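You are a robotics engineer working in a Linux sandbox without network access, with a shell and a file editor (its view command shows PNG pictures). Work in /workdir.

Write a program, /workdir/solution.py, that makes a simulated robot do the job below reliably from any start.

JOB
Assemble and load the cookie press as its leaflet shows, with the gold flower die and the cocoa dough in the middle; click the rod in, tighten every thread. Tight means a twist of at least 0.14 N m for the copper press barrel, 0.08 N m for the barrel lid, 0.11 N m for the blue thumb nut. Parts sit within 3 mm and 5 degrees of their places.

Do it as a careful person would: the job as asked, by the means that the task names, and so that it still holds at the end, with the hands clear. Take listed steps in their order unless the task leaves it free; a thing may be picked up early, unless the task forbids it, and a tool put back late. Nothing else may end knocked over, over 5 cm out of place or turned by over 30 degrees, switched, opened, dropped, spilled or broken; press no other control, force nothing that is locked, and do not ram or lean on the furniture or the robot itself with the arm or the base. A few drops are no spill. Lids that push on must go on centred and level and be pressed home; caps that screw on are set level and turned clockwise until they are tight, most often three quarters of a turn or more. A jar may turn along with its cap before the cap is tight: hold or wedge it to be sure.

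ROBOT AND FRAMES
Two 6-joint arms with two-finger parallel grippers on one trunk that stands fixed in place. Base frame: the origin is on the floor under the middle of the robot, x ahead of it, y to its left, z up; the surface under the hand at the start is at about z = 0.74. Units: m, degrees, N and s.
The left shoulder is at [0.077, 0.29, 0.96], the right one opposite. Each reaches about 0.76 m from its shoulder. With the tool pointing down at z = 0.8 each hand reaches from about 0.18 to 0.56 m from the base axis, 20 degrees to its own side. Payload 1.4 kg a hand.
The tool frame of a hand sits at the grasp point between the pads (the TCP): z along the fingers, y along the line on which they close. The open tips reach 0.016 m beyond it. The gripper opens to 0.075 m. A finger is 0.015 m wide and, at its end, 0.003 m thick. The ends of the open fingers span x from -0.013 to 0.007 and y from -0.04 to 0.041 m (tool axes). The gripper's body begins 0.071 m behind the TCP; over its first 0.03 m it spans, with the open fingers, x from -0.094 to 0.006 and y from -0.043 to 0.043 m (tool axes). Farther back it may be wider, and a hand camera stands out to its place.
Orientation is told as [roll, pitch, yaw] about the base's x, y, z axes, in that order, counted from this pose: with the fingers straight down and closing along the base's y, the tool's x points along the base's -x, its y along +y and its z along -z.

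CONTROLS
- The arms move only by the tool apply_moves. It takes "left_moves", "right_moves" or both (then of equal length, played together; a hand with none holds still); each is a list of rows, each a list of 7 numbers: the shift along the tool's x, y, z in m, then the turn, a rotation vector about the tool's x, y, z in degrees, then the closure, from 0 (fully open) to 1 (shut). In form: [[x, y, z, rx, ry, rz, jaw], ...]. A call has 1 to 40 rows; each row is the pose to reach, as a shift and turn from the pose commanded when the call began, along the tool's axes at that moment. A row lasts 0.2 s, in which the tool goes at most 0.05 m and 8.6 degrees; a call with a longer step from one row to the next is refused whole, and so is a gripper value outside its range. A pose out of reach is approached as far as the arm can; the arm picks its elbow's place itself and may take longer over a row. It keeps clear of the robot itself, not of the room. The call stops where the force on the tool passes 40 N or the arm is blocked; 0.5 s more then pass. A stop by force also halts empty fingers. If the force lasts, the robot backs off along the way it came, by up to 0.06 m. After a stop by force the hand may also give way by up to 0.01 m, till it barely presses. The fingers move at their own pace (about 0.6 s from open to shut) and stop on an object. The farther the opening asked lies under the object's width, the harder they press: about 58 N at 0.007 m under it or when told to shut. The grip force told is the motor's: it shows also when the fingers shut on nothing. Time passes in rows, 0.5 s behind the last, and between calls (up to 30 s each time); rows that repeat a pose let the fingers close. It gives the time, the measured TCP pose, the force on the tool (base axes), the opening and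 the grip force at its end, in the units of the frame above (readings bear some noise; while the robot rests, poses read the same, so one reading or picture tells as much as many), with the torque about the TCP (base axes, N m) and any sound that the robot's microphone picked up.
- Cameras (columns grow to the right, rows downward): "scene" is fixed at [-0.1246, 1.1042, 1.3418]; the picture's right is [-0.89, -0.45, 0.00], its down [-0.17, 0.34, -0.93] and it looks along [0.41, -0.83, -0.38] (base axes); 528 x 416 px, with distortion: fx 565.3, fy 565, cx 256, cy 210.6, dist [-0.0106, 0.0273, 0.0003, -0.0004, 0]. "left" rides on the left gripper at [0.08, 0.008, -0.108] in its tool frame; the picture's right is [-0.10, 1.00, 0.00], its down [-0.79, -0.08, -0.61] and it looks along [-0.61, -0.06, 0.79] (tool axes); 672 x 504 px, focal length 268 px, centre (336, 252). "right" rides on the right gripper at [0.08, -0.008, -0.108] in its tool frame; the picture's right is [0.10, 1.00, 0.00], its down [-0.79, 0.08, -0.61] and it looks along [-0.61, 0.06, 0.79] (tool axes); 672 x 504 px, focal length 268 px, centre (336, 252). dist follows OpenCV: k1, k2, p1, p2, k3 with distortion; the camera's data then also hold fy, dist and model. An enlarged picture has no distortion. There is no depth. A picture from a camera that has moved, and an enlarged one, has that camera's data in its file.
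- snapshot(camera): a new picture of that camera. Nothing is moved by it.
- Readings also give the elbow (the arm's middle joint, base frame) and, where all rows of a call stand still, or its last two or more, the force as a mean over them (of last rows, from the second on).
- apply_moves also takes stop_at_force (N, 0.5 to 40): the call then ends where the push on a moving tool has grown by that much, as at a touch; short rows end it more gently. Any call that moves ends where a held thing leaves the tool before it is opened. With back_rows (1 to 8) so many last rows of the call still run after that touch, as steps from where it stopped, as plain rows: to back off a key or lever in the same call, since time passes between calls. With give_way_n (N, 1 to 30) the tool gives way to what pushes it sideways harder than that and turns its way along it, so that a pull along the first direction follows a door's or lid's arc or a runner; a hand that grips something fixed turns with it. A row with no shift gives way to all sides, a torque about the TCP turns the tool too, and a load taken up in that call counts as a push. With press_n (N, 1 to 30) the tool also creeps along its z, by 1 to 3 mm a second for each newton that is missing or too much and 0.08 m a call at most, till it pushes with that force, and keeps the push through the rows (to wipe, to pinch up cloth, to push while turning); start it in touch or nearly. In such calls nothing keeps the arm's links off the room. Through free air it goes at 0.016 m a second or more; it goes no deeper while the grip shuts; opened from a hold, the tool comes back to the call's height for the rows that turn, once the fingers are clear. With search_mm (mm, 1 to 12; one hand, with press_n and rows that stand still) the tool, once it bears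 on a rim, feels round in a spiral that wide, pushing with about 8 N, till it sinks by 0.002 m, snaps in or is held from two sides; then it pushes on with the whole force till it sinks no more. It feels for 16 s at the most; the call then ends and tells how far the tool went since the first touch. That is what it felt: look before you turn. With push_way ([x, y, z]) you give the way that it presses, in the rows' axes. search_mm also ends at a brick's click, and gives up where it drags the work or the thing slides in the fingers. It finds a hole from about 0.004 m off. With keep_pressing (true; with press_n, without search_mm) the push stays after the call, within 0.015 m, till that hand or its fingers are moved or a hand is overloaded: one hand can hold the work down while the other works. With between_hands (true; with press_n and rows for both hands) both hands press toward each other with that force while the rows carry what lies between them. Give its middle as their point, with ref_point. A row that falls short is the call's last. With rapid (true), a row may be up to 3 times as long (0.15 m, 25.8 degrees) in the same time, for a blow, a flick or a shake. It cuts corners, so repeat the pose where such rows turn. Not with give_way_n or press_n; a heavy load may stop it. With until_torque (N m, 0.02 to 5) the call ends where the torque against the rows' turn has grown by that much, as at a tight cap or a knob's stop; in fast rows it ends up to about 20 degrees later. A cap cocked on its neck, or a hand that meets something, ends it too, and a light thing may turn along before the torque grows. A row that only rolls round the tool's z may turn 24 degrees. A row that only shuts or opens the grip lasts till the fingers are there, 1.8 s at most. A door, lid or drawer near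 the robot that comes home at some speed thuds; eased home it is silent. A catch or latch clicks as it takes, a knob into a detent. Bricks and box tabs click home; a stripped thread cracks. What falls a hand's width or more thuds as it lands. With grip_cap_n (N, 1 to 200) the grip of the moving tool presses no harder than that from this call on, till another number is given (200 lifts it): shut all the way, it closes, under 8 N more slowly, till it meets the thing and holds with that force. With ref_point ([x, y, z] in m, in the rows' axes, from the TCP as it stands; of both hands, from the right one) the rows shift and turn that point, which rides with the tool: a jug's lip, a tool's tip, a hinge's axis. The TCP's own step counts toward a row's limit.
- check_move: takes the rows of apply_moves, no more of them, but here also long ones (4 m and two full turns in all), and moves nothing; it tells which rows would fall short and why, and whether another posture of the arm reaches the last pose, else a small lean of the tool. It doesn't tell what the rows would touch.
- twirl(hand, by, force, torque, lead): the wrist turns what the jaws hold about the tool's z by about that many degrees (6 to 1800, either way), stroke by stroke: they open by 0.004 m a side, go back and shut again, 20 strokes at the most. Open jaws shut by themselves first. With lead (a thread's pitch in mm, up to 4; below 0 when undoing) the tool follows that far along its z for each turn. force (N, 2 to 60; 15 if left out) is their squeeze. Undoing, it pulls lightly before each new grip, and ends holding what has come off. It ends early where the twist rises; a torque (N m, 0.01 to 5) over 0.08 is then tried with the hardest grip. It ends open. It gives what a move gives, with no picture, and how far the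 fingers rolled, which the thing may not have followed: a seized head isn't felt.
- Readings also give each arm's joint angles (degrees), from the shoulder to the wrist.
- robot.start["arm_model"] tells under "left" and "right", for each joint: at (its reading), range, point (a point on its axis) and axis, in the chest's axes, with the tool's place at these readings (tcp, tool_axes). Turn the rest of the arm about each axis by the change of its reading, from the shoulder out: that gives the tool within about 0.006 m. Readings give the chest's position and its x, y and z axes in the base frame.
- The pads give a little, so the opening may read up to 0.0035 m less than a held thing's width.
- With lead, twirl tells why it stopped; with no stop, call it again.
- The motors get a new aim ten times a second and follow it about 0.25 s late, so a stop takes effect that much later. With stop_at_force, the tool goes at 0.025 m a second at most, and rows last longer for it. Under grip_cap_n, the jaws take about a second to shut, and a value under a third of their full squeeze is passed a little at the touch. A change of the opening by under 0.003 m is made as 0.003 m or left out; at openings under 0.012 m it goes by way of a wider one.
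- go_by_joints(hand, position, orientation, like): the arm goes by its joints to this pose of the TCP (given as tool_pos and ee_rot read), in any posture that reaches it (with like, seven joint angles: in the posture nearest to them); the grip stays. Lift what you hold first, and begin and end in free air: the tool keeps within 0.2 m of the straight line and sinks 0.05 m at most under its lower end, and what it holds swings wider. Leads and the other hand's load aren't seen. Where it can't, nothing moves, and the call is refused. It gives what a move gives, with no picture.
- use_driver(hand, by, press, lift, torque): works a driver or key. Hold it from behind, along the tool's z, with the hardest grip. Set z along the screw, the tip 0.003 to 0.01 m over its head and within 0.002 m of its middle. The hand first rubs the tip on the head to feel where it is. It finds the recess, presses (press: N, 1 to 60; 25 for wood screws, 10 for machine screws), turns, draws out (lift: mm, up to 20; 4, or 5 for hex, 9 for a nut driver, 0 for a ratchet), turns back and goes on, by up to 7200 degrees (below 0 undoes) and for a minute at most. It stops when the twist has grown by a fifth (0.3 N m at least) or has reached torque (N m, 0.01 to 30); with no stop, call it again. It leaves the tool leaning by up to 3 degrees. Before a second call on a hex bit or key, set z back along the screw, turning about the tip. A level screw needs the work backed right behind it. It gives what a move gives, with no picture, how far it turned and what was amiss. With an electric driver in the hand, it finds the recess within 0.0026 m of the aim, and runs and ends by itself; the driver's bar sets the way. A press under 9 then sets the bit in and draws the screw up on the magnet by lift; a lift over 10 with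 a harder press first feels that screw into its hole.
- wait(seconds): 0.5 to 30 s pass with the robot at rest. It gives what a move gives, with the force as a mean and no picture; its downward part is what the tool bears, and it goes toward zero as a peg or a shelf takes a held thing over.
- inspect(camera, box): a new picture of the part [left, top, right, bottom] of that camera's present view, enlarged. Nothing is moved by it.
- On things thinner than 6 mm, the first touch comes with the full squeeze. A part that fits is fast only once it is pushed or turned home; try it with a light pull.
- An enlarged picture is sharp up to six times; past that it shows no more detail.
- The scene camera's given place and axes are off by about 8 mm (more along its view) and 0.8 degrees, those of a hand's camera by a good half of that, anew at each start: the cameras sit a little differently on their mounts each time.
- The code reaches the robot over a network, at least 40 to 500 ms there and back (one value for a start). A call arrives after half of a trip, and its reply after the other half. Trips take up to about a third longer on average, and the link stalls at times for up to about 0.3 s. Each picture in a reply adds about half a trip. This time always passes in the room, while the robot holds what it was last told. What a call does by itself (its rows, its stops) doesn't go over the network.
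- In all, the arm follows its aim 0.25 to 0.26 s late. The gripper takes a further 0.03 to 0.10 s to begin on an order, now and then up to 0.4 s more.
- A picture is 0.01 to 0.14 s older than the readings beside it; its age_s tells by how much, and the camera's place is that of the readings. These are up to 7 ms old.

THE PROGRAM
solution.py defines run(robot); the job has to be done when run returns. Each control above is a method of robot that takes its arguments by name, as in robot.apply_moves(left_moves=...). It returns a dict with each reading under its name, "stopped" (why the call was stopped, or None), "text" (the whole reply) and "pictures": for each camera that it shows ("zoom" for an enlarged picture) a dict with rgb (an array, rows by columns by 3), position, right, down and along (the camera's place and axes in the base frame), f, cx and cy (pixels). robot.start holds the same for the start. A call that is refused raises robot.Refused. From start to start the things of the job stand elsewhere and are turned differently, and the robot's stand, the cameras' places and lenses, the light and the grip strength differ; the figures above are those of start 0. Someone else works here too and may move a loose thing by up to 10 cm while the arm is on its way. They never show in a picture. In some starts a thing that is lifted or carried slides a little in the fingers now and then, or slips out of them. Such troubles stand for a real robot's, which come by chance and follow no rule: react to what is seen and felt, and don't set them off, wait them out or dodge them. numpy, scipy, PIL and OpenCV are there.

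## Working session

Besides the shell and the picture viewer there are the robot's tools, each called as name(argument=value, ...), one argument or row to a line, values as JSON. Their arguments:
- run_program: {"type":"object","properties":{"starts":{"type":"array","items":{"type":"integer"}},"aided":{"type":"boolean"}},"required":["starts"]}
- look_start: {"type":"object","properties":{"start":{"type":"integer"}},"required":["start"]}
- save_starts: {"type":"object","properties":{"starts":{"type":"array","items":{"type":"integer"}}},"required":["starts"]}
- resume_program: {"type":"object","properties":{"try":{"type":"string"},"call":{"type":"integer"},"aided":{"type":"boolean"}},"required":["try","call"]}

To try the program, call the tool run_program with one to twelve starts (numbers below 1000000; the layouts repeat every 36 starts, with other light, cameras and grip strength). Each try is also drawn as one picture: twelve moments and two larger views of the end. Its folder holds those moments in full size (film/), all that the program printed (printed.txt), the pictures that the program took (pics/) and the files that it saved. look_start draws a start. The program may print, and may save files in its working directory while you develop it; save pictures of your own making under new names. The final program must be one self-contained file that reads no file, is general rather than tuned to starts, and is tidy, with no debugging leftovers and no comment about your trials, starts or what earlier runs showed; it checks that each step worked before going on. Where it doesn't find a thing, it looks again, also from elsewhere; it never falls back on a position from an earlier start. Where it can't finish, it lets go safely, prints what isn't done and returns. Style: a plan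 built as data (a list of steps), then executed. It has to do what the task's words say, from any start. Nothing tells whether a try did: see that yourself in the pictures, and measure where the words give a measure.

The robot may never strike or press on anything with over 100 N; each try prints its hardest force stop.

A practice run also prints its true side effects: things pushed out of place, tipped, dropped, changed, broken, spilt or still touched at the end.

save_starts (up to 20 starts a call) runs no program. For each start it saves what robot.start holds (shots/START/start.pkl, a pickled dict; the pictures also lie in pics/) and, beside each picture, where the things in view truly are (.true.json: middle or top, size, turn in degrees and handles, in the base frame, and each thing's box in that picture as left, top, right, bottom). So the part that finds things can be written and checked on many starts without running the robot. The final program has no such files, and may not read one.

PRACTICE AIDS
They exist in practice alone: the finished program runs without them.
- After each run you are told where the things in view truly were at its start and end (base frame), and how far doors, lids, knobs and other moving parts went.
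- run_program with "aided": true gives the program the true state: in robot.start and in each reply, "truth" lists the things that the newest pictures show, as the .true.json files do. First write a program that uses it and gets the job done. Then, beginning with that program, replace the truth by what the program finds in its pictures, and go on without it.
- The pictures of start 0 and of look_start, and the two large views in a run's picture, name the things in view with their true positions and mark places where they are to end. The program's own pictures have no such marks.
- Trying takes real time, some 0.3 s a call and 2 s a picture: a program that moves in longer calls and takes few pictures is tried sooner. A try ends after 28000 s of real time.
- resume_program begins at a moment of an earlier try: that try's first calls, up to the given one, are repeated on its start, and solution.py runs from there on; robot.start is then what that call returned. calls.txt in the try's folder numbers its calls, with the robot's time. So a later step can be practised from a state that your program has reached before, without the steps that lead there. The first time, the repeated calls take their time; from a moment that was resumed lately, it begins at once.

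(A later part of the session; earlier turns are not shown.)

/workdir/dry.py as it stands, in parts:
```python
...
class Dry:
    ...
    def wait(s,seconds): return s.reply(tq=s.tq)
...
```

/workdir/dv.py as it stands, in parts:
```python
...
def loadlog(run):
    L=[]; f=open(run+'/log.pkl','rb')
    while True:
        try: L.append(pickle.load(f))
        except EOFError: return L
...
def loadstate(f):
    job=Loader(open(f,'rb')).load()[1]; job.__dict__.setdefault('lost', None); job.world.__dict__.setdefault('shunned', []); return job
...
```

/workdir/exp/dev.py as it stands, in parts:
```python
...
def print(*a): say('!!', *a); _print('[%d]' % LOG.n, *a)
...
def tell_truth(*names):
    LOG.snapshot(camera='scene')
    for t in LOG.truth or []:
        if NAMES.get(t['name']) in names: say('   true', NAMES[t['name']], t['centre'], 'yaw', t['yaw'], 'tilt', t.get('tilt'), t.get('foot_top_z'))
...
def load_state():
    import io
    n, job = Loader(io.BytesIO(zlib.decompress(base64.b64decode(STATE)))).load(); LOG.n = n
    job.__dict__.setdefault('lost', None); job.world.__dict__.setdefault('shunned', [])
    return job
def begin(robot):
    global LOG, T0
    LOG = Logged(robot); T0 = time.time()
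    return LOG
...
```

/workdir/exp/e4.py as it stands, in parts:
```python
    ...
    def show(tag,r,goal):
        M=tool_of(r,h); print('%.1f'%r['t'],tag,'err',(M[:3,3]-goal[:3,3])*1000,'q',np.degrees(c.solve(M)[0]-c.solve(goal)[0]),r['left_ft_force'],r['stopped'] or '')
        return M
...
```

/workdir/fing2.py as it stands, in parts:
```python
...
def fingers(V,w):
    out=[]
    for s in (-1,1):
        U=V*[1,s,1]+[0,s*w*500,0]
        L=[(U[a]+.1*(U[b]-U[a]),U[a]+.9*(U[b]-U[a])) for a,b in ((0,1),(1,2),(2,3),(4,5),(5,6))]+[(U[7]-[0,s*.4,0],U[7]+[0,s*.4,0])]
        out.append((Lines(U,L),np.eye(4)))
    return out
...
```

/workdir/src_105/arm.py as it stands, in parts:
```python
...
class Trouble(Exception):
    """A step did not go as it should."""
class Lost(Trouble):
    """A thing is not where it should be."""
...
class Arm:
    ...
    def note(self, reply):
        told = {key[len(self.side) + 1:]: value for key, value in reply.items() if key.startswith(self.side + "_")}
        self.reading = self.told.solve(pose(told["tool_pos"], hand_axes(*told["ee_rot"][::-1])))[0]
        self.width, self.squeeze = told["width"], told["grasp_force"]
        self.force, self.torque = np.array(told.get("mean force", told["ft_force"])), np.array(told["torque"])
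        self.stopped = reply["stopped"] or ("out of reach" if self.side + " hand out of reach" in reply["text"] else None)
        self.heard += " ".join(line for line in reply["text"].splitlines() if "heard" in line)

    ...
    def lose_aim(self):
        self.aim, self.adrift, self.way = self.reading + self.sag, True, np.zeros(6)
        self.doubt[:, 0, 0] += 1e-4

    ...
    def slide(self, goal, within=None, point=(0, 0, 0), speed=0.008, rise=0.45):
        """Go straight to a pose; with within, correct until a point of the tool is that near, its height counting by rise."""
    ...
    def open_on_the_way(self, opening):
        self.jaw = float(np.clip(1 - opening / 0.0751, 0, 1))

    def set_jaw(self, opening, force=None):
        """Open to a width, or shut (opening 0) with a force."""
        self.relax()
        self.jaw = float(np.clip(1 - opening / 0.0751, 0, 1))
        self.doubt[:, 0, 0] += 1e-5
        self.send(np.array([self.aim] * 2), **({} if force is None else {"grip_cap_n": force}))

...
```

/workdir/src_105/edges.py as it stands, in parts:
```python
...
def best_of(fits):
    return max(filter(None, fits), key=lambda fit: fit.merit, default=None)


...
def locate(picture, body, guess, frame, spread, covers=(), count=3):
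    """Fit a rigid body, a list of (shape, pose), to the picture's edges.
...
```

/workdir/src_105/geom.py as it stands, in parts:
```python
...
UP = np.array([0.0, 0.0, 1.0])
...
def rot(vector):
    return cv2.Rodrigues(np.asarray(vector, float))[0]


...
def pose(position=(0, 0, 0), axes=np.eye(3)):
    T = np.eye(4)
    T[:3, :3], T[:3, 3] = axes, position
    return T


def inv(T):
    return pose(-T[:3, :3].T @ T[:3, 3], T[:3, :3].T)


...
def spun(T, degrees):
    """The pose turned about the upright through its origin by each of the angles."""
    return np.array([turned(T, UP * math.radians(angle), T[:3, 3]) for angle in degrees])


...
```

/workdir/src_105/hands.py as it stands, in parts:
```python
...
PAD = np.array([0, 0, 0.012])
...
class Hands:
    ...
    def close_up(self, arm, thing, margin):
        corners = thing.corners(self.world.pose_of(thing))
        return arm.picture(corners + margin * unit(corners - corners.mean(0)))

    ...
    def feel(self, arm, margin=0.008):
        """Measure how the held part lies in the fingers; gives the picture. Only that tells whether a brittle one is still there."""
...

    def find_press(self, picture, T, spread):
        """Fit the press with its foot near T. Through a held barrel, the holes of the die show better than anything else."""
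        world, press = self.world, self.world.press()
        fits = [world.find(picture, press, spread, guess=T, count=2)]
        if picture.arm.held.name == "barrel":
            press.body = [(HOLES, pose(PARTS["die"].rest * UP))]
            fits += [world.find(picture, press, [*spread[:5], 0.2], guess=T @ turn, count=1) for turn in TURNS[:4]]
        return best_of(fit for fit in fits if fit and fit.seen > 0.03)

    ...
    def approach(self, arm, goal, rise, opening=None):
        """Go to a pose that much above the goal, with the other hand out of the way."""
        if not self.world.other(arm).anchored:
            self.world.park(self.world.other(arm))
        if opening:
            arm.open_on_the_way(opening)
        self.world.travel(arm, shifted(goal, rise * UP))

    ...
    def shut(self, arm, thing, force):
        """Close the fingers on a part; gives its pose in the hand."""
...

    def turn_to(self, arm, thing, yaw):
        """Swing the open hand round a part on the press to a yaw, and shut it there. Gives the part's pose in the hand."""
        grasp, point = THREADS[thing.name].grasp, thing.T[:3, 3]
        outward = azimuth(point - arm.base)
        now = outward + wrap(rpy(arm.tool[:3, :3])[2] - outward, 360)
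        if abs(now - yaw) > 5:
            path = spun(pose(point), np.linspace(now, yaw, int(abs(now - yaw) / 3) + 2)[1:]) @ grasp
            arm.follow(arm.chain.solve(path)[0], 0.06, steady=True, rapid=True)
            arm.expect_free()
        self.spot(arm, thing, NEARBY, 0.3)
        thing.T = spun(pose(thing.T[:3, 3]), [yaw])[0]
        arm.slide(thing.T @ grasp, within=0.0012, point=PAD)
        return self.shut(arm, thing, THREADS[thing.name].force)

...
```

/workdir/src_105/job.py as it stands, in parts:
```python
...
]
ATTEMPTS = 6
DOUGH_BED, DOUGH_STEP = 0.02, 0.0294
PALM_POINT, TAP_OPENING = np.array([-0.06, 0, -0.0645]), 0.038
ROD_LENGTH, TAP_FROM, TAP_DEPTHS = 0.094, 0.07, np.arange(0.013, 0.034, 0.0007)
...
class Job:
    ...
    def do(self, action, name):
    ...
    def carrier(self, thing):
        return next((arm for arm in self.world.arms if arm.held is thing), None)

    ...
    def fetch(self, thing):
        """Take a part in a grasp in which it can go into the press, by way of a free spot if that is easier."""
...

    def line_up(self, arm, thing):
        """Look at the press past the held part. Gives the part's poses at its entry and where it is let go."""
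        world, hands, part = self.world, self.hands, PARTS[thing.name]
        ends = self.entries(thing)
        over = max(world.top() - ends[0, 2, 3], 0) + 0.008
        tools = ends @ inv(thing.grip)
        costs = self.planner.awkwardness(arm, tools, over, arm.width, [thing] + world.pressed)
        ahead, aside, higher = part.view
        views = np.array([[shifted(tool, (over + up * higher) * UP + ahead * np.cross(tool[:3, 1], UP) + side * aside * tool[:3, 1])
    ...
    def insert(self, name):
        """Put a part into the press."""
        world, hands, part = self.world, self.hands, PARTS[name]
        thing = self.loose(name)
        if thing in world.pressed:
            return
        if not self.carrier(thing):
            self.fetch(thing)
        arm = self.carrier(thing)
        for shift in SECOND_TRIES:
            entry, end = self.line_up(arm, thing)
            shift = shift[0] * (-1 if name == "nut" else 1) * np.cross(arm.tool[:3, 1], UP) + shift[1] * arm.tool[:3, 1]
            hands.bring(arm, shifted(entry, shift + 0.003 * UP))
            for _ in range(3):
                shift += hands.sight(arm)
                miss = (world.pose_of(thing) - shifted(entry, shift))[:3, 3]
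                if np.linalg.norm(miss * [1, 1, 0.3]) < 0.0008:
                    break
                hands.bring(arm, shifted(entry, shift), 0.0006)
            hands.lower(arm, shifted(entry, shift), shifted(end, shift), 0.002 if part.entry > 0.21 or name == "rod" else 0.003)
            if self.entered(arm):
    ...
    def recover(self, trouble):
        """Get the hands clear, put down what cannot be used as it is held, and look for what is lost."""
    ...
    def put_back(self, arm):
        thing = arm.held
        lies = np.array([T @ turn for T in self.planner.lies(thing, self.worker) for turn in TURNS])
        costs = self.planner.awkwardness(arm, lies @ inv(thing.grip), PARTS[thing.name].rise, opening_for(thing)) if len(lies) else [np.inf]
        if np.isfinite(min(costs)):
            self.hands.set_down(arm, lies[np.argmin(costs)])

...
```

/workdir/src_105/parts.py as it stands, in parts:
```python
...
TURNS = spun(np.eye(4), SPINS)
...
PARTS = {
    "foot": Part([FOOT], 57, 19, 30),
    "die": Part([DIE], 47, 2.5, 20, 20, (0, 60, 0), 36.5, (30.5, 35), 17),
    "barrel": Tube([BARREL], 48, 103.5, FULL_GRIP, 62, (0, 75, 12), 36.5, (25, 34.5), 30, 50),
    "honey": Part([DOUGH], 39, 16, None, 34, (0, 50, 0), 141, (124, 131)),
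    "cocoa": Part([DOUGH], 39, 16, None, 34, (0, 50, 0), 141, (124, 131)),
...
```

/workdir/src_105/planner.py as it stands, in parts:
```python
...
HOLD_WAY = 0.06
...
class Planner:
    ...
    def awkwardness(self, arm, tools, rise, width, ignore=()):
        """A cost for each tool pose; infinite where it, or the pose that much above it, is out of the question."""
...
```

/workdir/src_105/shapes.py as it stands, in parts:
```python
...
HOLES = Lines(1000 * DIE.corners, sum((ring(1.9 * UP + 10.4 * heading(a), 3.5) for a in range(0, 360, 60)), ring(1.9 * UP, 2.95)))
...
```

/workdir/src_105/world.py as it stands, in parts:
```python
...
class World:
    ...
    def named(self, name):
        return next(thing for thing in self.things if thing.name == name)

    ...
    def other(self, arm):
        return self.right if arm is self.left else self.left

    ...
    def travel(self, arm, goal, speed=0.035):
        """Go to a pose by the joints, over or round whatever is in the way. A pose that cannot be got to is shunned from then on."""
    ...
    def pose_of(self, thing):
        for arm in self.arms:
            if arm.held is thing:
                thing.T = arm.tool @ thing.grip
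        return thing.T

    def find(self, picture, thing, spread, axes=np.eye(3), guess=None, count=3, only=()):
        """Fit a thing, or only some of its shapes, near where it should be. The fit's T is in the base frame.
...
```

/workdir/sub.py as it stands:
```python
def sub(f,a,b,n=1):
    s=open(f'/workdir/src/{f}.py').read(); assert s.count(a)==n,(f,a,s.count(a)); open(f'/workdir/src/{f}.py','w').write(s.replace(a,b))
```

```bash
cd /workdir && python3 - <<'E'
from sub import sub
sub('hands','''    def find_press(self, picture, T, spread):''','''    def upside_down(self, arm):
        """Whether the floor of the held die is uppermost, to judge by the height at which its holes show."""
        picture = self.feel(arm)
        T, spread = inv(picture.T) @ self.world.pose_of(arm.held), [0.0003] * 3 + [0.002, 0.002, 0.2]
        low, high = [best_of(locate(picture, [(HOLES, pose(height * UP))], T @ turn, T, spread, count=1) for turn in TURNS[:4])
                     for height in (0, 0.0049)]
        return bool(high) and high.merit > max(0.45, low.merit if low else 0)

    def find_press(self, picture, T, spread):''')
sub('hands','''    def turn_to(self, arm, thing, yaw):''','''    def take_over(self, taker, grasp):
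        """Take a part out of the other hand, coming along the fingers."""
        giver = self.world.other(taker)
        thing, part, away = giver.held, PARTS[giver.held.name], pose([0, 0, -HOLD_WAY])
        taker.open_on_the_way(part.opening)
        self.world.travel(taker, self.world.pose_of(thing) @ grasp @ away)
        try:
            for back, spread in ((0.025, 0.006), (0.008, 0.002), (0, 0.001)):
                fit = self.world.find(self.close_up(taker, thing, 0.02), thing, [spread] * 3 + [6 * spread] * 3)
                if fit is None or fit.support < 0.45:
                    raise Trouble(f"the {thing.name} does not show in the other hand")
                thing.grip = inv(giver.tool) @ fit.T
                taker.slide(fit.T @ grasp @ pose([0, 0, -back]), within=0.0009 + back / 10, point=PAD, rise=1)
            self.world.pose_of(thing)
            thing.grip = self.shut(taker, thing, part.force)
            giver.held, taker.held = None, thing
            giver.set_jaw(part.opening)
        finally:
            empty = giver if taker.held else taker
            empty.slide(empty.tool @ away)

    def turn_to(self, arm, thing, yaw):''')
sub('job','''    def line_up(self, arm, thing):''','''    def turn_over(self, giver):
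        """Pass a die that is held upside down to the other hand, which takes it from the other face, and put it down."""
        die, taker, part = giver.held, self.world.other(giver), PARTS["die"]
        poses = pose(MEETING, rot([-giver.sign * math.pi / 2, 0, 0])) @ TURNS
        grasps = TURNS[[6, 18]] @ part.grasps[1]
        costs = (self.planner.awkwardness(giver, poses @ inv(die.grip), 0, part.width)
                 + self.planner.awkwardness(taker, poses @ DIE_OVER @ grasps[:, None], 0, part.opening))
        if not np.isfinite(costs.min()):
            raise Trouble("the die cannot be turned over as it is held")
        way, turn = np.unravel_index(costs.argmin(), costs.shape)
        self.hands.approach(giver, poses[turn] @ inv(die.grip), 0)
        self.hands.feel(giver)
        die.grip = die.grip @ DIE_OVER
        try:
            self.hands.take_over(taker, grasps[way])
        finally:
            die.grip = die.grip @ DIE_OVER if giver.held else die.grip
        self.put_back(taker)

    def line_up(self, arm, thing):''')
sub('job','''            self.fetch(thing)
        arm = self.carrier(thing)
''','''            self.fetch(thing)
        if name == "die" and hands.upside_down(self.carrier(thing)):
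            self.turn_over(self.carrier(thing))
            self.fetch(thing)
        arm = self.carrier(thing)
''')
sub('job','ATTEMPTS = 6\n','ATTEMPTS = 6\nMEETING, DIE_OVER = np.array([0.36, 0, 0.98]), pose(0.0068 * UP, rot([math.pi, 0, 0]))\n')
E
cat > t100.py <<'E'
from dv import *
job=loadstate('runs/093_start88/state_02.pkl'); W=job.world; P=job.planner
part=PARTS['die']; grasps = TURNS[[6, 18]] @ part.grasps[1]
for giver in W.arms:
  taker=W.other(giver)
  for M in ((0.3,0,0.98),(0.36,0,0.98),(0.42,0,0.98),(0.36,0,0.92),(0.42,0,0.92),(0.48,0,0.95)):
    poses = pose(M, rot([-giver.sign * math.pi / 2, 0, 0])) @ TURNS
    out=[]
    for g in part.grasps[[0,1,3,5,8]]:
        costs = P.awkwardness(giver, poses @ g, 0, part.width)+ P.awkwardness(taker, poses @ DIE_OVER @ grasps[:, None], 0, part.opening)
        out.append(costs.min())
    print(giver.side,M,np.array(out))
E
python3 t100.py
```

```text
left (0.3, 0, 0.98) [39.93 44.18 40.62 37.93 37.23]
left (0.36, 0, 0.98) [39.99 44.1  40.45 36.11 33.35]
left (0.42, 0, 0.98) [40.19 44.27 40.02 35.43 31.61]
left (0.36, 0, 0.92) [40.58 46.66 41.23 36.51 33.79]
left (0.42, 0, 0.92) [40.61 45.09 40.5  35.53 31.68]
left (0.48, 0, 0.95) [40.86 45.01 40.23 35.14 30.31]
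right (0.3, 0, 0.98) [40.13 44.21 40.68 37.79 36.78]
right (0.36, 0, 0.98) [40.03 44.08 40.48 36.12 33.32]
right (0.42, 0, 0.98) [40.24 44.27 40.03 35.39 31.59]
right (0.36, 0, 0.92) [41.52 46.68 41.93 37.24 34.49]
right (0.42, 0, 0.92) [40.76 45.09 40.84 35.87 32.03]
right (0.48, 0, 0.95) [40.93 45.   40.28 35.2  30.75]
```

```bash
cd /workdir && python3 - <<'E'
from sub import sub
sub('job','''        grasps = TURNS[[6, 18]] @ part.grasps[1]
''','''        grasps = spun(DIE_OVER, (90, -90)) @ part.grasps[1]
''')
sub('job','poses @ DIE_OVER @ grasps[:, None]','poses @ grasps[:, None]')
sub('job','''        die.grip = die.grip @ DIE_OVER
        try:
            self.hands.take_over(taker, grasps[way])
        finally:
            die.grip = die.grip @ DIE_OVER if giver.held else die.grip
        self.put_back(taker)
''','''        self.hands.take_over(taker, grasps[way])
        die.grip = die.grip @ DIE_OVER
        self.put_back(taker)
''')
sub('job','np.array([0.36, 0, 0.98]), pose(0.0068 * UP','np.array([0.4, 0, 0.97]), pose(0.0078 * UP')
E
grep -n "def spun" -A5 src/geom.py; cat > exp/r88.py <<'E'
def run(robot):
    robot = begin(robot)
    job = load_state()
    for arm in job.world.arms: arm.note(robot.wait(seconds=0.5)); arm.lose_aim()
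    job.world.left.jaw = 1.0
    job.part = job.world.named('die')
    job.part.T = pose([0.3, 0.2, 0.74])
    job.recover(Lost(job.part, 'there'))
    job.do('insert', 'die')
    tell_truth('die')
E
python3 mk.py exp/r88.py runs/093_start88/state_02.pkl; python3 lg.py 093_start88 81 82 | cut -c1-100; grep -m1 -o "flower die middle[^;]*" runs/093_start88/printed.txt; python3 - <<'E'
from dv import *
L=loadlog('runs/093_start88')
print([d['T'][:3,3] for n,name,tag,d in L if name=='note' and tag=='find' and d['name']=='die' and d['n']==107])
E
```

```text
54:def spun(T, degrees):
55-    """The pose turned about the upright through its origin by each of the angles."""
56-    return np.array([turned(T, UP * math.radians(angle), T[:3, 3]) for angle in degrees])
57-
58-
59-def swing(a, b):
81 19 t182.9 p [0. 0. 0.] rpy [ -0.5  -2.1 -30.4] aim [ -4.   0. -29.] -0.3 F [ 1.  -0.3  0.8] T [0.
82 1 t183.7 p [0.5 0.2 0.1] rpy [ -0.5  -2.2 -30.3] aim [ 0. -1.  1.] -0.1 F [ 0.33  0.12 -0.31] T [
[array([0.34, 0.1 , 0.74])]
```

```bash
cd /workdir && cat exp/r88.py && head -c 600 solution.py && wc -l src/*.py
```

```text
def run(robot):
    robot = begin(robot)
    job = load_state()
    for arm in job.world.arms: arm.note(robot.wait(seconds=0.5)); arm.lose_aim()
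    job.world.left.jaw = 1.0
    job.part = job.world.named('die')
    job.part.T = pose([0.3, 0.2, 0.74])
    job.recover(Lost(job.part, 'there'))
    job.do('insert', 'die')
    tell_truth('die')
import copy
import functools
import math

import cv2
import numpy as np
from scipy import ndimage, optimize, spatial
from scipy.spatial.transform import Rotation

UP = np.array([0.0, 0.0, 1.0])
FINGERS_DOWN = np.diag([-1.0, 1.0, -1.0])


def first(entry):
    return entry[0]


def unit(v):
    v = np.asarray(v, float)
    return v / np.linalg.norm(v, axis=-1, keepdims=True)


def rot(vector):
    return cv2.Rodrigues(np.asarray(vector, float))[0]


def rotvec(matrix):
    return Rotation.from_matrix(matrix).as_rotvec()


def pose(position=(0, 0, 0), axes=np.eye(3)):
    T = np.eye(4)
    T[:3,   307 src/arm.py
   290 src/edges.py
   164 src/eyes.py
   168 src/geom.py
   280 src/hands.py
   476 src/job.py
   103 src/parts.py
   202 src/planner.py
    38 src/shapes.py
   101 src/sight.py
   234 src/world.py
  2363 total
```

```bash
cd /workdir && cat src/job.py
```

```text
PLAN = [
    ("survey", "table"),
    ("stand", "foot"),
    ("insert", "die"),
    ("insert", "barrel"),
    ("screw", "barrel"),
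    ("insert", "honey"),
    ("insert", "cocoa"),
    ("insert", "honey"),
    ("insert", "piston"),
    ("insert", "rod"),
    ("click", "rod"),
    ("insert", "lid"),
    ("screw", "lid"),
    ("inspect", "rod"),
    ("insert", "handle"),
    ("insert", "nut"),
    ("screw", "nut"),
    ("leave", "press"),
]
ATTEMPTS = 6
MEETING, DIE_OVER = np.array([0.4, 0, 0.97]), pose(0.0078 * UP, rot([math.pi, 0, 0]))
DOUGH_BED, DOUGH_STEP = 0.02, 0.0294
PALM_POINT, TAP_OPENING = np.array([-0.06, 0, -0.0645]), 0.038
ROD_LENGTH, TAP_FROM, TAP_DEPTHS = 0.094, 0.07, np.arange(0.013, 0.034, 0.0007)
SECOND_TRIES = np.array([(0.3, 0), (1.2, 0), (-0.7, 0), (2, 0), (0.6, 0.8), (0.6, -0.8), (-1.5, 0)]) * 0.0013


class Job:
    """The steps of the plan. Each can be begun again after trouble."""

    def __init__(self, robot):
        self.world = World(robot)
        self.eyes, self.planner, self.hands = Eyes(self.world), Planner(self.world), Hands(self.world)
        self.worker, self.foot, self.part, self.lost, self.levels = None, None, None, None, {}

    def do(self, action, name):
        trouble = self.part = None
        for _ in range(ATTEMPTS):
            if self.world.heard("crash"):
                raise Trouble("something has broken")
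            try:
                if trouble:
                    self.recover(trouble)
                return getattr(self, action)(name)
            except (Trouble, self.world.robot.Refused) as error:
                print(f"{action} {name}: {error}")
                trouble = error
        raise trouble

    def loose(self, name):
        """The part of that name that is still to be put into the press."""
        self.part = self.part or next(thing for thing in self.world.things if thing.name == name and thing not in self.world.pressed)
        return self.part

    def survey(self, _):
        pictures = []
        for arm in self.world.arms:
            if arm.mount is arm.told_mount and not arm.find_mount(arm.adopt(self.world.robot.start["pictures"][arm.side])):
                arm.find_mount(arm.picture())
        for arm in self.world.arms[::-1]:
            pictures += self.eyes.look_round(arm, SURVEY[arm.side])
        missing = self.eyes.take_stock(pictures)
        if missing:
            for arm in self.world.arms[::-1]:
                pictures += self.eyes.look_round(arm, np.array(SURVEY[arm.side]) + [10, -3, 6, -6, 0, -20])
            missing = self.eyes.take_stock(pictures)
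        if missing:
            raise Trouble("not found: " + ", ".join(missing))

    def carrier(self, thing):
        return next((arm for arm in self.world.arms if arm.held is thing), None)

    def put_aside(self, thing, move):
        if not np.isfinite(move.cost):
            raise Trouble(f"neither hand can get at the {thing.name}")
        self.hands.take(thing, move)
        self.hands.set_down(move.arm, move.end)

    def stand(self, name):
        """Put the foot where one hand can work from above and the other reach in from the side."""
        world, planner = self.world, self.planner
        self.foot, world.pressed = world.named(name), []
        self.worker, in_the_way = planner.choose_site()
        for thing in in_the_way:
            anywhere = [(np.zeros(len(PARTS[thing.name].grasps)), PARTS[thing.name].grasps)] * 2
            self.put_aside(thing, planner.detour(thing, self.worker, anywhere))
        if np.linalg.norm((self.foot.T[:3, 3] - planner.site)[:2]) > 0.012:
            ends = planner.each_arm(planner.handling, self.foot, pose(planner.site))
            move = planner.best_move(self.foot, planner.each_arm(planner.handling, self.foot, self.foot.T), ends)
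            if not np.isfinite(move.cost):
                self.put_aside(self.foot, planner.detour(self.foot, self.worker, ends))
                move = planner.best_move(self.foot, planner.each_arm(planner.handling, self.foot, self.foot.T), ends)
            self.put_aside(self.foot, move)
        world.pressed = [self.foot]

    def entries(self, thing):
        """Poses in which a part can go into the press; the handle has to fit the square, and leave the rod free to be held."""
        entry = pose(apply(self.foot.T, PARTS[thing.name].entry * UP))
        if thing.name != "handle":
            return entry @ TURNS
        yaws = azimuth(self.world.named("rod").T[:3, 0]) + np.arange(0, 360, 90)
        costs = self.planner.hold(self.worker, self.foot.T[:3, 3], yaws)[0]
        return spun(entry, yaws[costs <= costs.min() + 1])

    def fetch(self, thing):
        """Take a part in a grasp in which it can go into the press, by way of a free spot if that is easier."""
        planner = self.planner
        ends = planner.each_arm(planner.fitting, thing, self.entries(thing))
        for last in (False, True):
            move = planner.best_move(thing, planner.each_arm(planner.handling, thing, thing.T), ends)
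            aside = Move(np.inf) if last or move.cost < 7 or thing.name == "rod" else planner.detour(thing, self.worker, ends)
            if np.isfinite(move.cost) and move.cost <= aside.cost:
                return self.hands.take(thing, move)
            self.put_aside(thing, aside)

    def turn_over(self, giver):
        """Pass a die that is held upside down to the other hand, which takes it from the other face, and put it down."""
        die, taker, part = giver.held, self.world.other(giver), PARTS["die"]
        poses = pose(MEETING, rot([-giver.sign * math.pi / 2, 0, 0])) @ TURNS
        grasps = spun(DIE_OVER, (90, -90)) @ part.grasps[1]
        costs = (self.planner.awkwardness(giver, poses @ inv(die.grip), 0, part.width)
                 + self.planner.awkwardness(taker, poses @ grasps[:, None], 0, part.opening))
        if not np.isfinite(costs.min()):
            raise Trouble("the die cannot be turned over as it is held")
        way, turn = np.unravel_index(costs.argmin(), costs.shape)
        self.hands.approach(giver, poses[turn] @ inv(die.grip), 0)
        self.hands.feel(giver)
        self.hands.take_over(taker, grasps[way])
        die.grip = die.grip @ DIE_OVER
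        self.put_back(taker)

    def line_up(self, arm, thing):
        """Look at the press past the held part. Gives the part's poses at its entry and where it is let go."""
        world, hands, part = self.world, self.hands, PARTS[thing.name]
        ends = self.entries(thing)
        over = max(world.top() - ends[0, 2, 3], 0) + 0.008
        tools = ends @ inv(thing.grip)
        costs = self.planner.awkwardness(arm, tools, over, arm.width, [thing] + world.pressed)
        ahead, aside, higher = part.view
        views = np.array([[shifted(tool, (over + up * higher) * UP + ahead * np.cross(tool[:3, 1], UP) + side * aside * tool[:3, 1])
                           for up in (1, 0) for side in (1, -1)] for tool in tools])
        costs = costs[:, None] + 0.3 * self.planner.awkwardness(arm, views, 0, arm.width, [thing] + world.pressed) + [0, 0, 2, 2]
        if not np.isfinite(costs.min()):
            raise Trouble(f"the {thing.name} cannot be put in as it is held")
        best = np.unravel_index(costs.argmin(), costs.shape)
        hands.approach(arm, views[best], 0)
        hands.feel(arm)
        hands.spot(arm, self.foot, least=0.3)
        axes, target = ends[best[0], :3, :3], self.foot
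        if thing.name in ("rod", "lid", "handle", "nut"):
            target = world.named("piston" if thing.name == "rod" else "rod")
            hands.spot(arm, target, LEANING, 0.25)
        if thing.name == "handle":
            self.read_square(arm, target)
            axes = rot(UP * wrap(angle_about(UP, axes[:, 0], target.T[:3, 0]), math.pi / 2)) @ axes
        level = apply(inv(target.T), self.foot.T[:3, 3])[2]
        entry = pose(apply(target.T, (level + max(part.entry, 0.21 * (thing.name == "lid"))) * UP), axes)
        entry[2, 3] = self.foot.T[2, 3] + part.entry
        base = self.foot if thing.name == "lid" else target
        end = pose([*apply(base.T, (part.release[0] + (base is target) * level) * UP)[:2], self.foot.T[2, 3] + part.release[0]], axes)
        arm.slide(shifted(entry, over * UP) @ inv(thing.grip), speed=0.012)
        return entry, end

    def read_square(self, arm, rod):
        """Measure how the square on the rod is turned."""
        picture = self.hands.close_up(arm, Thing("square", rod.T, [SQUARE]), 0.012)
        spread = [0.0003] * 3 + [0.002, 0.002, 0.2]
        fits = [self.world.find(picture, rod, spread, guess=rod.T @ turn, count=1, only=[SQUARE]) for turn in TURNS[:6]]
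        fit = max(filter(None, fits), key=lambda fit: fit.support, default=None)
        if fit:
            rod.T = pose(rod.T[:3, 3], fit.T[:3, :3])

    def insert(self, name):
        """Put a part into the press."""
        world, hands, part = self.world, self.hands, PARTS[name]
        thing = self.loose(name)
        if thing in world.pressed:
            return
        if not self.carrier(thing):
            self.fetch(thing)
        if name == "die" and hands.upside_down(self.carrier(thing)):
            self.turn_over(self.carrier(thing))
            self.fetch(thing)
        arm = self.carrier(thing)
        for shift in SECOND_TRIES:
            entry, end = self.line_up(arm, thing)
            shift = shift[0] * (-1 if name == "nut" else 1) * np.cross(arm.tool[:3, 1], UP) + shift[1] * arm.tool[:3, 1]
            hands.bring(arm, shifted(entry, shift + 0.003 * UP))
            for _ in range(3):
                shift += hands.sight(arm)
                miss = (world.pose_of(thing) - shifted(entry, shift))[:3, 3]
                if np.linalg.norm(miss * [1, 1, 0.3]) < 0.0008:
                    break
                hands.bring(arm, shifted(entry, shift), 0.0006)
            hands.lower(arm, shifted(entry, shift), shifted(end, shift), 0.002 if part.entry > 0.21 or name == "rod" else 0.003)
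            if self.entered(arm):
                break
            hands.rise(arm, world.top() + 0.008 - world.pose_of(thing)[2, 3])
        else:
            raise Trouble(f"the {name} does not go in")
        hands.let_go(arm, 0.03 if name == "piston" else min(part.opening + 0.006, 0.075))
        thing.T = pose([*end[:2, 3], self.foot.T[2, 3] + self.rest_height(thing)], end[:3, :3])
        lowest = apply(arm.tool, [0, 0, 0.016])[2]
        hands.rise(arm, max(world.top(), thing.corners()[:, 2].max()) + 0.012 - lowest)
        if not (self.in_place(thing, arm) or name == "die" and self.prod(thing)):
            raise Lost(thing, "in its place")

    def entered(self, arm):
        """Whether the held part is far enough in to be let go.

        The foot's mouth is shallow, so there it has to look centred too. Dough that meets the rim swings round unfelt."""
        name, shallow = arm.held.name, arm.held.name in ("die", "barrel")
        if shallow:
            self.hands.sight(arm)
        elif PARTS[name].force is None:
            self.hands.feel(arm)
            if tilt(self.world.pose_of(arm.held)) > 8:
                raise Trouble("the dough has caught on the barrel's rim")
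        at = (self.world.pose_of(arm.held) - self.foot.T)[:3, 3]
        if at[2] < PARTS[name].release[1] and not (shallow and np.linalg.norm(at[:2]) > 0.002):
            return True
        return name in THREADS and self.caught(arm)

    def prod(self, die):
        """Push down, with the tips of the shut fingers, a die that hangs aslant in the foot. Tells whether it is in place then."""
        world, hands, arm = self.world, self.hands, self.worker
        if not world.on_press(die.middle(), 0.005):
            return False
        tools = TURNS @ top_grasps(PARTS["die"].rest, [0])[0]
        tool = tools[self.planner.awkwardness(arm, pose(self.foot.T[:3, 3]) @ tools, 0.03, 0, [die, self.foot]).argmin()]
        hands.approach(arm, shifted(tool, self.foot.T[:3, 3]), 0.03, 0.001)
        hands.spot(arm, self.foot, least=0.3)
        arm.slide(shifted(tool, self.foot.T[:3, 3] + 0.022 * UP), within=0.0015)
        arm.slide(shifted(tool, self.foot.T[:3, 3]), speed=0.003)
        hands.rise(arm, 0.03)
        return self.in_place(die)

    def caught(self, arm):
        """Try with a light lift whether the held part's thread has taken, so that the press comes along; if so, set it back."""
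        world, hands, foot = self.world, self.hands, self.foot
        low, before = world.pose_of(arm.held), arm.tool
        hands.rise(arm, 0.012)
        lifted = arm.tool
        if arm.held.name == "barrel":
            arm.slide(shifted(lifted, self.planner.free_way(arm, foot, 0.028)))
        picture = hands.close_up(arm, foot, 0.02)
        fits = [hands.find_press(picture, T, NEARBY * [0.8, 0.8, 0.6, 3, 3, 1]) for T in (foot.T, arm.tool @ inv(before) @ foot.T)]
        left, carried = [fit.merit if fit else 0 for fit in fits]
        arm.slide(lifted)
        if carried < max(left, 0.3):
            return False
        hands.lower(arm, world.pose_of(arm.held), shifted(low, -0.005 * UP), 0.003)
        return True

    def rest_height(self, thing):
        return PARTS[thing.name].rest or DOUGH_BED + DOUGH_STEP * sum(PARTS[other.name].force is None for other in self.world.pressed)

    def peer(self, aside, turn):
        """Bring the working hand's camera over the press, at a distance from its axis."""
        arm, axis = self.worker, self.foot.T[:3, 3] * [1, 1, 0]
        yaws = azimuth(axis - arm.base) + turn + np.arange(-30, 31, 15)
        tools = np.array([pose(axis + (0.08 - aside) * heading(yaw) + (self.world.top() + 0.035) * UP, hand_axes(yaw, -lean))
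                          for yaw in yaws for lean in (0, 15, 30)])
        costs = self.planner.awkwardness(arm, tools, 0, 0.075)
        if np.isfinite(costs.min()):
            self.hands.approach(arm, tools[costs.argmin()], 0, 0.075)
        return arm

    def in_place(self, thing, arm=None):
        """Look, if need be from several sides, whether a part lies where it should in the press; if so it belongs to it from now on."""
        world, brittle, before = self.world, PARTS[thing.name].force is None, thing.T
        world.pressed.append(thing)
        height = self.rest_height(thing) - DOUGH_STEP * brittle
        thing.T = upright(before, apply(self.foot.T, height * UP))
        views = [(0.012, 0), (0.012, 60), (0.012, -60)] if brittle else [(0.07, 0), (0.07, 70), (0.05, -70)]
        for view in ([None] if arm and not brittle else []) + views:
            eye = self.peer(*view) if view else arm
            try:
                self.hands.spot(eye, self.foot, least=0.3)
                self.hands.spot(eye, thing, PERCHED, 0.5 if brittle else 0.35)
            except Lost:
                continue
            at = inv(self.foot.T) @ thing.T
            if abs(at[2, 3] - height) < (0.008 if brittle else 0.0045) and np.linalg.norm(at[:2, 3]) < 0.004 and tilt(at) < (9 if brittle else 4.5):
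                return True
        world.pressed.remove(thing)
        return False

    def click(self, name):
        """Tap the rod home with the palm, a little deeper each time; a lasting push would crush the dough."""
        world, hands, arm = self.world, self.hands, self.worker
        rod = world.named(name)
        if not world.heard("snap"):
            tools = pose(apply(rod.T, ROD_LENGTH * UP)) @ TURNS @ pose(axes=FINGERS_DOWN) @ pose(-PALM_POINT)
            costs = self.planner.awkwardness(arm, tools, TAP_FROM, TAP_OPENING, world.pressed)
            if not np.isfinite(costs.min()):
                raise Trouble("the hand cannot get over the rod")
            hands.approach(arm, tools[costs.argmin()], TAP_FROM, TAP_OPENING)
            hands.spot(arm, self.foot, least=0.3)
            hands.spot(arm, rod, PERCHED, 0.3)
            touch = pose([*apply(rod.T, ROD_LENGTH * UP)[:2], self.foot.T[2, 3] + PARTS[name].rest + ROD_LENGTH], tools[costs.argmin(), :3, :3])
            arm.slide(shifted(touch, TAP_FROM * UP) @ pose(-PALM_POINT), within=0.0015, point=PALM_POINT, rise=1)
            arm.relax()
            over = arm.chain.forward(arm.aim + arm.offsets)
            for depth in TAP_DEPTHS:
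                arm.flick(shifted(over, -(TAP_FROM + depth) * UP))
                if arm.stopped or world.heard("snap") or world.heard("crash"):
                    break
            hands.rise(arm, max(touch[2, 3] + TAP_FROM - apply(arm.tool, PALM_POINT)[2], 0))
        if not world.heard("snap"):
            raise Trouble("the rod did not click")
        rod.T = shifted(rod.T, -0.002 * UP)

    def inspect(self, name):
        """See how the square on the rod is turned, so that the handle can be taken to match."""
        arm, rod = self.peer(0.07, 0), self.world.named(name)
        self.hands.spot(arm, self.foot, least=0.3)
        self.hands.spot(arm, rod, LEANING, 0.25)
        self.read_square(arm, rod)

    def hold_rod(self):
        """Take hold of the rod under the handle with the other hand, so that it cannot turn with the nut.

        Should the rod slip as the nut gets tight, the handle comes round against the fingers and stops it."""
        world, hands, holder = self.world, self.hands, self.world.other(self.worker)
        (cost,), (tool,) = self.planner.hold(self.worker, self.foot.T[:3, 3], [azimuth(world.named("handle").T[:3, 0])])
        if not np.isfinite(cost):
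            raise Trouble("the other hand cannot reach the rod")
        hold = shifted(tool, -self.foot.T[:3, 3])
        hands.approach(holder, tool @ pose([0, 0, -HOLD_WAY]), 0, PARTS["rod"].opening)
        for back, spread in ((0.025, 1.3 * ON_TABLE), (0, NEARBY)):
            hands.spot(holder, self.foot, spread, 0.3)
            holder.slide(shifted(hold, self.foot.T[:3, 3]) @ pose([0, 0, -back]), within=0.001 + back / 10, point=PAD)
        holder.anchored = True
        hands.shut(holder, world.named("rod"), FULL_GRIP)
        return holder.q

    def release_rod(self):
        holder = self.world.other(self.worker)
        if holder.anchored:
            holder.set_jaw(PARTS["rod"].opening)
            holder.slide(holder.tool @ pose([0, 0, -HOLD_WAY]))
            holder.anchored = False

    def screw(self, name):
        """Run a part down its thread stroke by stroke and tighten it, pushing so that the foot cannot turn along."""
        world, hands, arm = self.world, self.hands, self.worker
        thing, part, thread = world.named(name), PARTS[name], THREADS[name]
        other = self.hold_rod() if name == "nut" else None
        yaws = self.planner.sweep(arm, thing, thing.T[:3, 3], other)
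        if len(yaws) < 8:
            raise Trouble(f"there is no room to turn the {name}")
        grasps = spun(np.eye(4), yaws) @ thread.grasp
        tools = pose(thing.T[:3, 3] + 0.026 * UP) @ grasps
        best = self.planner.awkwardness(arm, tools, 0, part.opening, world.pressed).argmin()
        above, grasp = tools[best], grasps[best]
        hands.approach(arm, above, 0, part.opening)
        self.levels.setdefault(name, self.level(arm, thing))
        arm.slide(pose(thing.T[:3, 3]) @ grasp)
        sweep, stiff, tight = yaws[0] - yaws[-1], False, False
        while not tight:
            left = 360 * thread.turns - 40 - thing.screwed
            if left < -400:
                raise Trouble(f"the {name} does not get tight")
            if left > 20 and not stiff:
                stroke = min(left, sweep)
                grip = hands.turn_to(arm, thing, yaws[0] - (sweep - stroke) / 2)
                angles = np.linspace(0, stroke, int(stroke / (45 if thread.push else 110)) + 2)[1:]
                stiff = hands.twist(arm, thing, grip, angles, thread.push, 0.6 * thread.twist) is not None
            else:
                stroke = min(70, sweep)
                grip = hands.turn_to(arm, thing, yaws[0] - (sweep - stroke) / 2)
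                twist = hands.twist(arm, thing, grip, np.arange(5, stroke + 1, 5), 1.3 * thread.push, thread.twist)
                stiff, tight = False, twist is not None and twist > thread.twist
            arm.set_jaw(part.opening)
        hands.rise(arm, above[2, 3] - arm.tool[2, 3])
        arm.slide(above, speed=0.02)
        self.release_rod()
        if self.levels[name] - self.level(arm, thing) < part.rest - thread.seat - 0.0025:
            raise Trouble(f"the {name} is not screwed home")
        thing.T = self.foot.T @ pose(thread.seat * UP)
        if name != "nut":
            self.foot.body.append((thing.body[0][0], pose(thread.seat * UP)))
            world.things.remove(thing)
            world.pressed.remove(thing)

    def level(self, arm, thing):
        """Measure how high a part sits on the press."""
        self.hands.spot(arm, self.foot, least=0.3)
        self.hands.spot(arm, thing, PERCHED, 0.3)
        return (inv(self.foot.T) @ thing.T)[2, 3]

    def leave(self, _):
        for arm in self.world.arms:
            self.world.park(arm)

    def recover(self, trouble):
        """Get the hands clear, put down what cannot be used as it is held, and look for what is lost."""
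        world, hands = self.world, self.hands
        lost = self.lost = trouble.thing if isinstance(trouble, Lost) else self.lost
        for arm in sorted(world.arms, key=lambda arm: arm.anchored):
            if arm.anchored:
                self.release_rod()
                continue
            if arm.held and not hands.holds(arm):
                lost = self.lost = arm.held
                hands.let_go(arm, PARTS[lost.name].opening)
                lost.T = shifted(lost.T, (TABLE - lost.corners()[:, 2].min()) * UP)
            elif not arm.held and arm.jaw > 0.99:
                arm.set_jaw(min(arm.width + 0.016, 0.075))
            low = min(apply(arm.tool, [0, 0, 0.016])[2], arm.held.corners(world.pose_of(arm.held))[:, 2].min() if arm.held else 9)
            near = world.pressed and np.linalg.norm((arm.tool - self.foot.T)[:2, 3]) < 0.07
            if low < (world.top() + 0.008 if near else TABLE + 0.05):
                hands.rise(arm, (world.top() + 0.012 if near else TABLE + 0.055) - low)
        for arm in world.arms:
            if arm.held is lost is not None:
                self.release_unseen(arm)
            elif arm.held and not lost and arm.held.name != "rod":
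                self.put_back(arm)
        if lost:
            self.find_again(lost)
            self.lost = None

    def release_unseen(self, arm):
        """Open the fingers on a brittle part that no longer shows between them, low over a free spot in case it is still there."""
        thing, last = arm.held, self.world.pose_of(arm.held)
        try:
            self.put_back(arm)
        except Lost:
            thing.T = shifted(last, (TABLE - last[2, 3]) * UP)
        if arm.held:
            self.hands.let_go(arm, PARTS[thing.name].opening)

    def put_back(self, arm):
        thing = arm.held
        lies = np.array([T @ turn for T in self.planner.lies(thing, self.worker) for turn in TURNS])
        costs = self.planner.awkwardness(arm, lies @ inv(thing.grip), PARTS[thing.name].rise, opening_for(thing)) if len(lies) else [np.inf]
        if np.isfinite(min(costs)):
            self.hands.set_down(arm, lies[np.argmin(costs)])

    def find_again(self, thing):
        world = self.world
        if thing in world.pressed:
            self.eyes.look_for(self.foot)
        elif thing is self.part and world.on_press(thing.middle(), 0.07) and self.in_place(thing):
            return
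        elif thing.name == "rod":
            holder = world.named("rod holder")
            if self.eyes.look_for(holder):
                thing.T = shifted(holder.T, 0.008 * UP)
        elif not self.eyes.look_for(thing) and not world.on_press(thing.middle()):
            raise Lost(thing, "to be seen anywhere")

    def give_up(self):
        """Leave nothing in the hands, and the hands clear."""
        self.lost = None
        for step in (lambda: self.recover(Trouble()), lambda: self.leave(None)):
            try:
                step()
            except (Trouble, self.world.robot.Refused) as error:
                print(f"while letting go: {error}")


def run(robot):
    job = Job(robot)
    for count, (action, name) in enumerate(PLAN):
        try:
            job.do(action, name)
        except (Trouble, robot.Refused) as error:
            job.give_up()
            print(f"Stopped, as {error}. Not done: " + ", ".join(" ".join(step) for step in PLAN[count:]))
            return
    print("The cookie press is assembled and loaded.")
```

resume_program(
  try="093_start88",
  call=81,
)

```text
start 88: the program crashed; ended at 1022 s after 319 calls; force stops 0; side effects: cp flower on the floor; picture: runs/107_start88/film.png
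truly, at the start (base frame, m): cookie press foot middle [0.458, 0.165, 0.756], turned 153.0 degrees; flower die middle [0.411, 0.447, 0.763], turned -63.0 degrees; honey dough round middle [0.436, -0.001, 0.759], turned -90.0 degrees; cocoa dough round middle [0.374, 0.035, 0.759], turned -90.0 degrees; honey dough round middle [0.374, -0.036, 0.759], turned -90.0 degrees; press piston middle [0.512, 0.287, 0.753], turned 166.0 degrees; press handle middle [0.586, 0.252, 0.746], turned 81.0 degrees; copper press barrel middle [0.59, 0.408, 0.765], turned 81.0 degrees; piston rod middle [0.6, 0.114, 0.795], turned -105.0 degrees; barrel lid middle [0.356, 0.28, 0.751], turned -51.0 degrees; blue thumb nut middle [0.264, 0.102, 0.748], turned 83.0 degrees; dough plate middle [0.395, -0.001, 0.746], turned -90.0 degrees; star die middle [0.339, 0.41, 0.763], turned -63.0 degrees; die holder middle [0.411, 0.447, 0.75], turned -63.0 degrees; rod holder middle [0.6, 0.114, 0.756], turned -105.0 degrees; ribbon die middle [0.482, 0.483, 0.763], turned -63.0 degrees
truly, at the end (base frame, m): cookie press foot middle [0.365, 0.181, 0.756], turned 153.0 degrees; flower die middle [-0.068, -0.71, 0.003], turned 4.0 degrees; honey dough round middle [0.436, -0.001, 0.759], turned -90.0 degrees; cocoa dough round middle [0.374, 0.035, 0.759], turned -90.0 degrees; honey dough round middle [0.374, -0.036, 0.759], turned -90.0 degrees; press piston middle [0.512, 0.287, 0.753], turned 166.0 degrees; press handle middle [0.586, 0.252, 0.746], turned 81.0 degrees; copper press barrel middle [0.59, 0.408, 0.765], turned 81.0 degrees; piston rod middle [0.6, 0.114, 0.795], turned -105.0 degrees; barrel lid middle [0.356, 0.28, 0.751], turned -51.0 degrees; blue thumb nut middle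 [0.264, 0.102, 0.748], turned 83.0 degrees; dough plate middle [0.395, -0.001, 0.746], turned -90.0 degrees; star die middle [0.339, 0.41, 0.763], turned -63.0 degrees; die holder middle [0.411, 0.447, 0.75], turned -63.0 degrees; ribbon die middle [0.482, 0.483, 0.763], turned -63.0 degrees; rod holder middle [0.6, 0.114, 0.756], turned -105.0 degrees
[125] insert die: the right arm was stopped: stopped in row 31 (right hand): the held thing left the tool; the commanded pose is now the measured one
[180] insert die: the die is not to be seen anywhere
[232] insert die: the die is not to be seen anywhere
[284] insert die: the die is not to be seen anywhere
[336] insert die: the die is not to be seen anywhere
[388] insert die: the die is not to be seen anywhere
Traceback (most recent call last):
  File "solution.py", line 2506, in run
    job.do('insert', 'die')
    ~~~~~~^^^^^^^^^^^^^^^^^
  File "solution.py", line 1938, in do
    raise trouble
  File "solution.py", line 1933, in do
    self.recover(trouble)
    ~~~~~~~~~~~~^^^^^^^^^
  File "solution.py", line 2311, in recover
    self.find_again(lost)
    ~~~~~~~~~~~~~~~^^^^^^
  File "solution.py", line 2342, in find_again
    raise Lost(thing, "to be seen anywhere")
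<run_path>.Lost: the die is not to be seen anywhere
```

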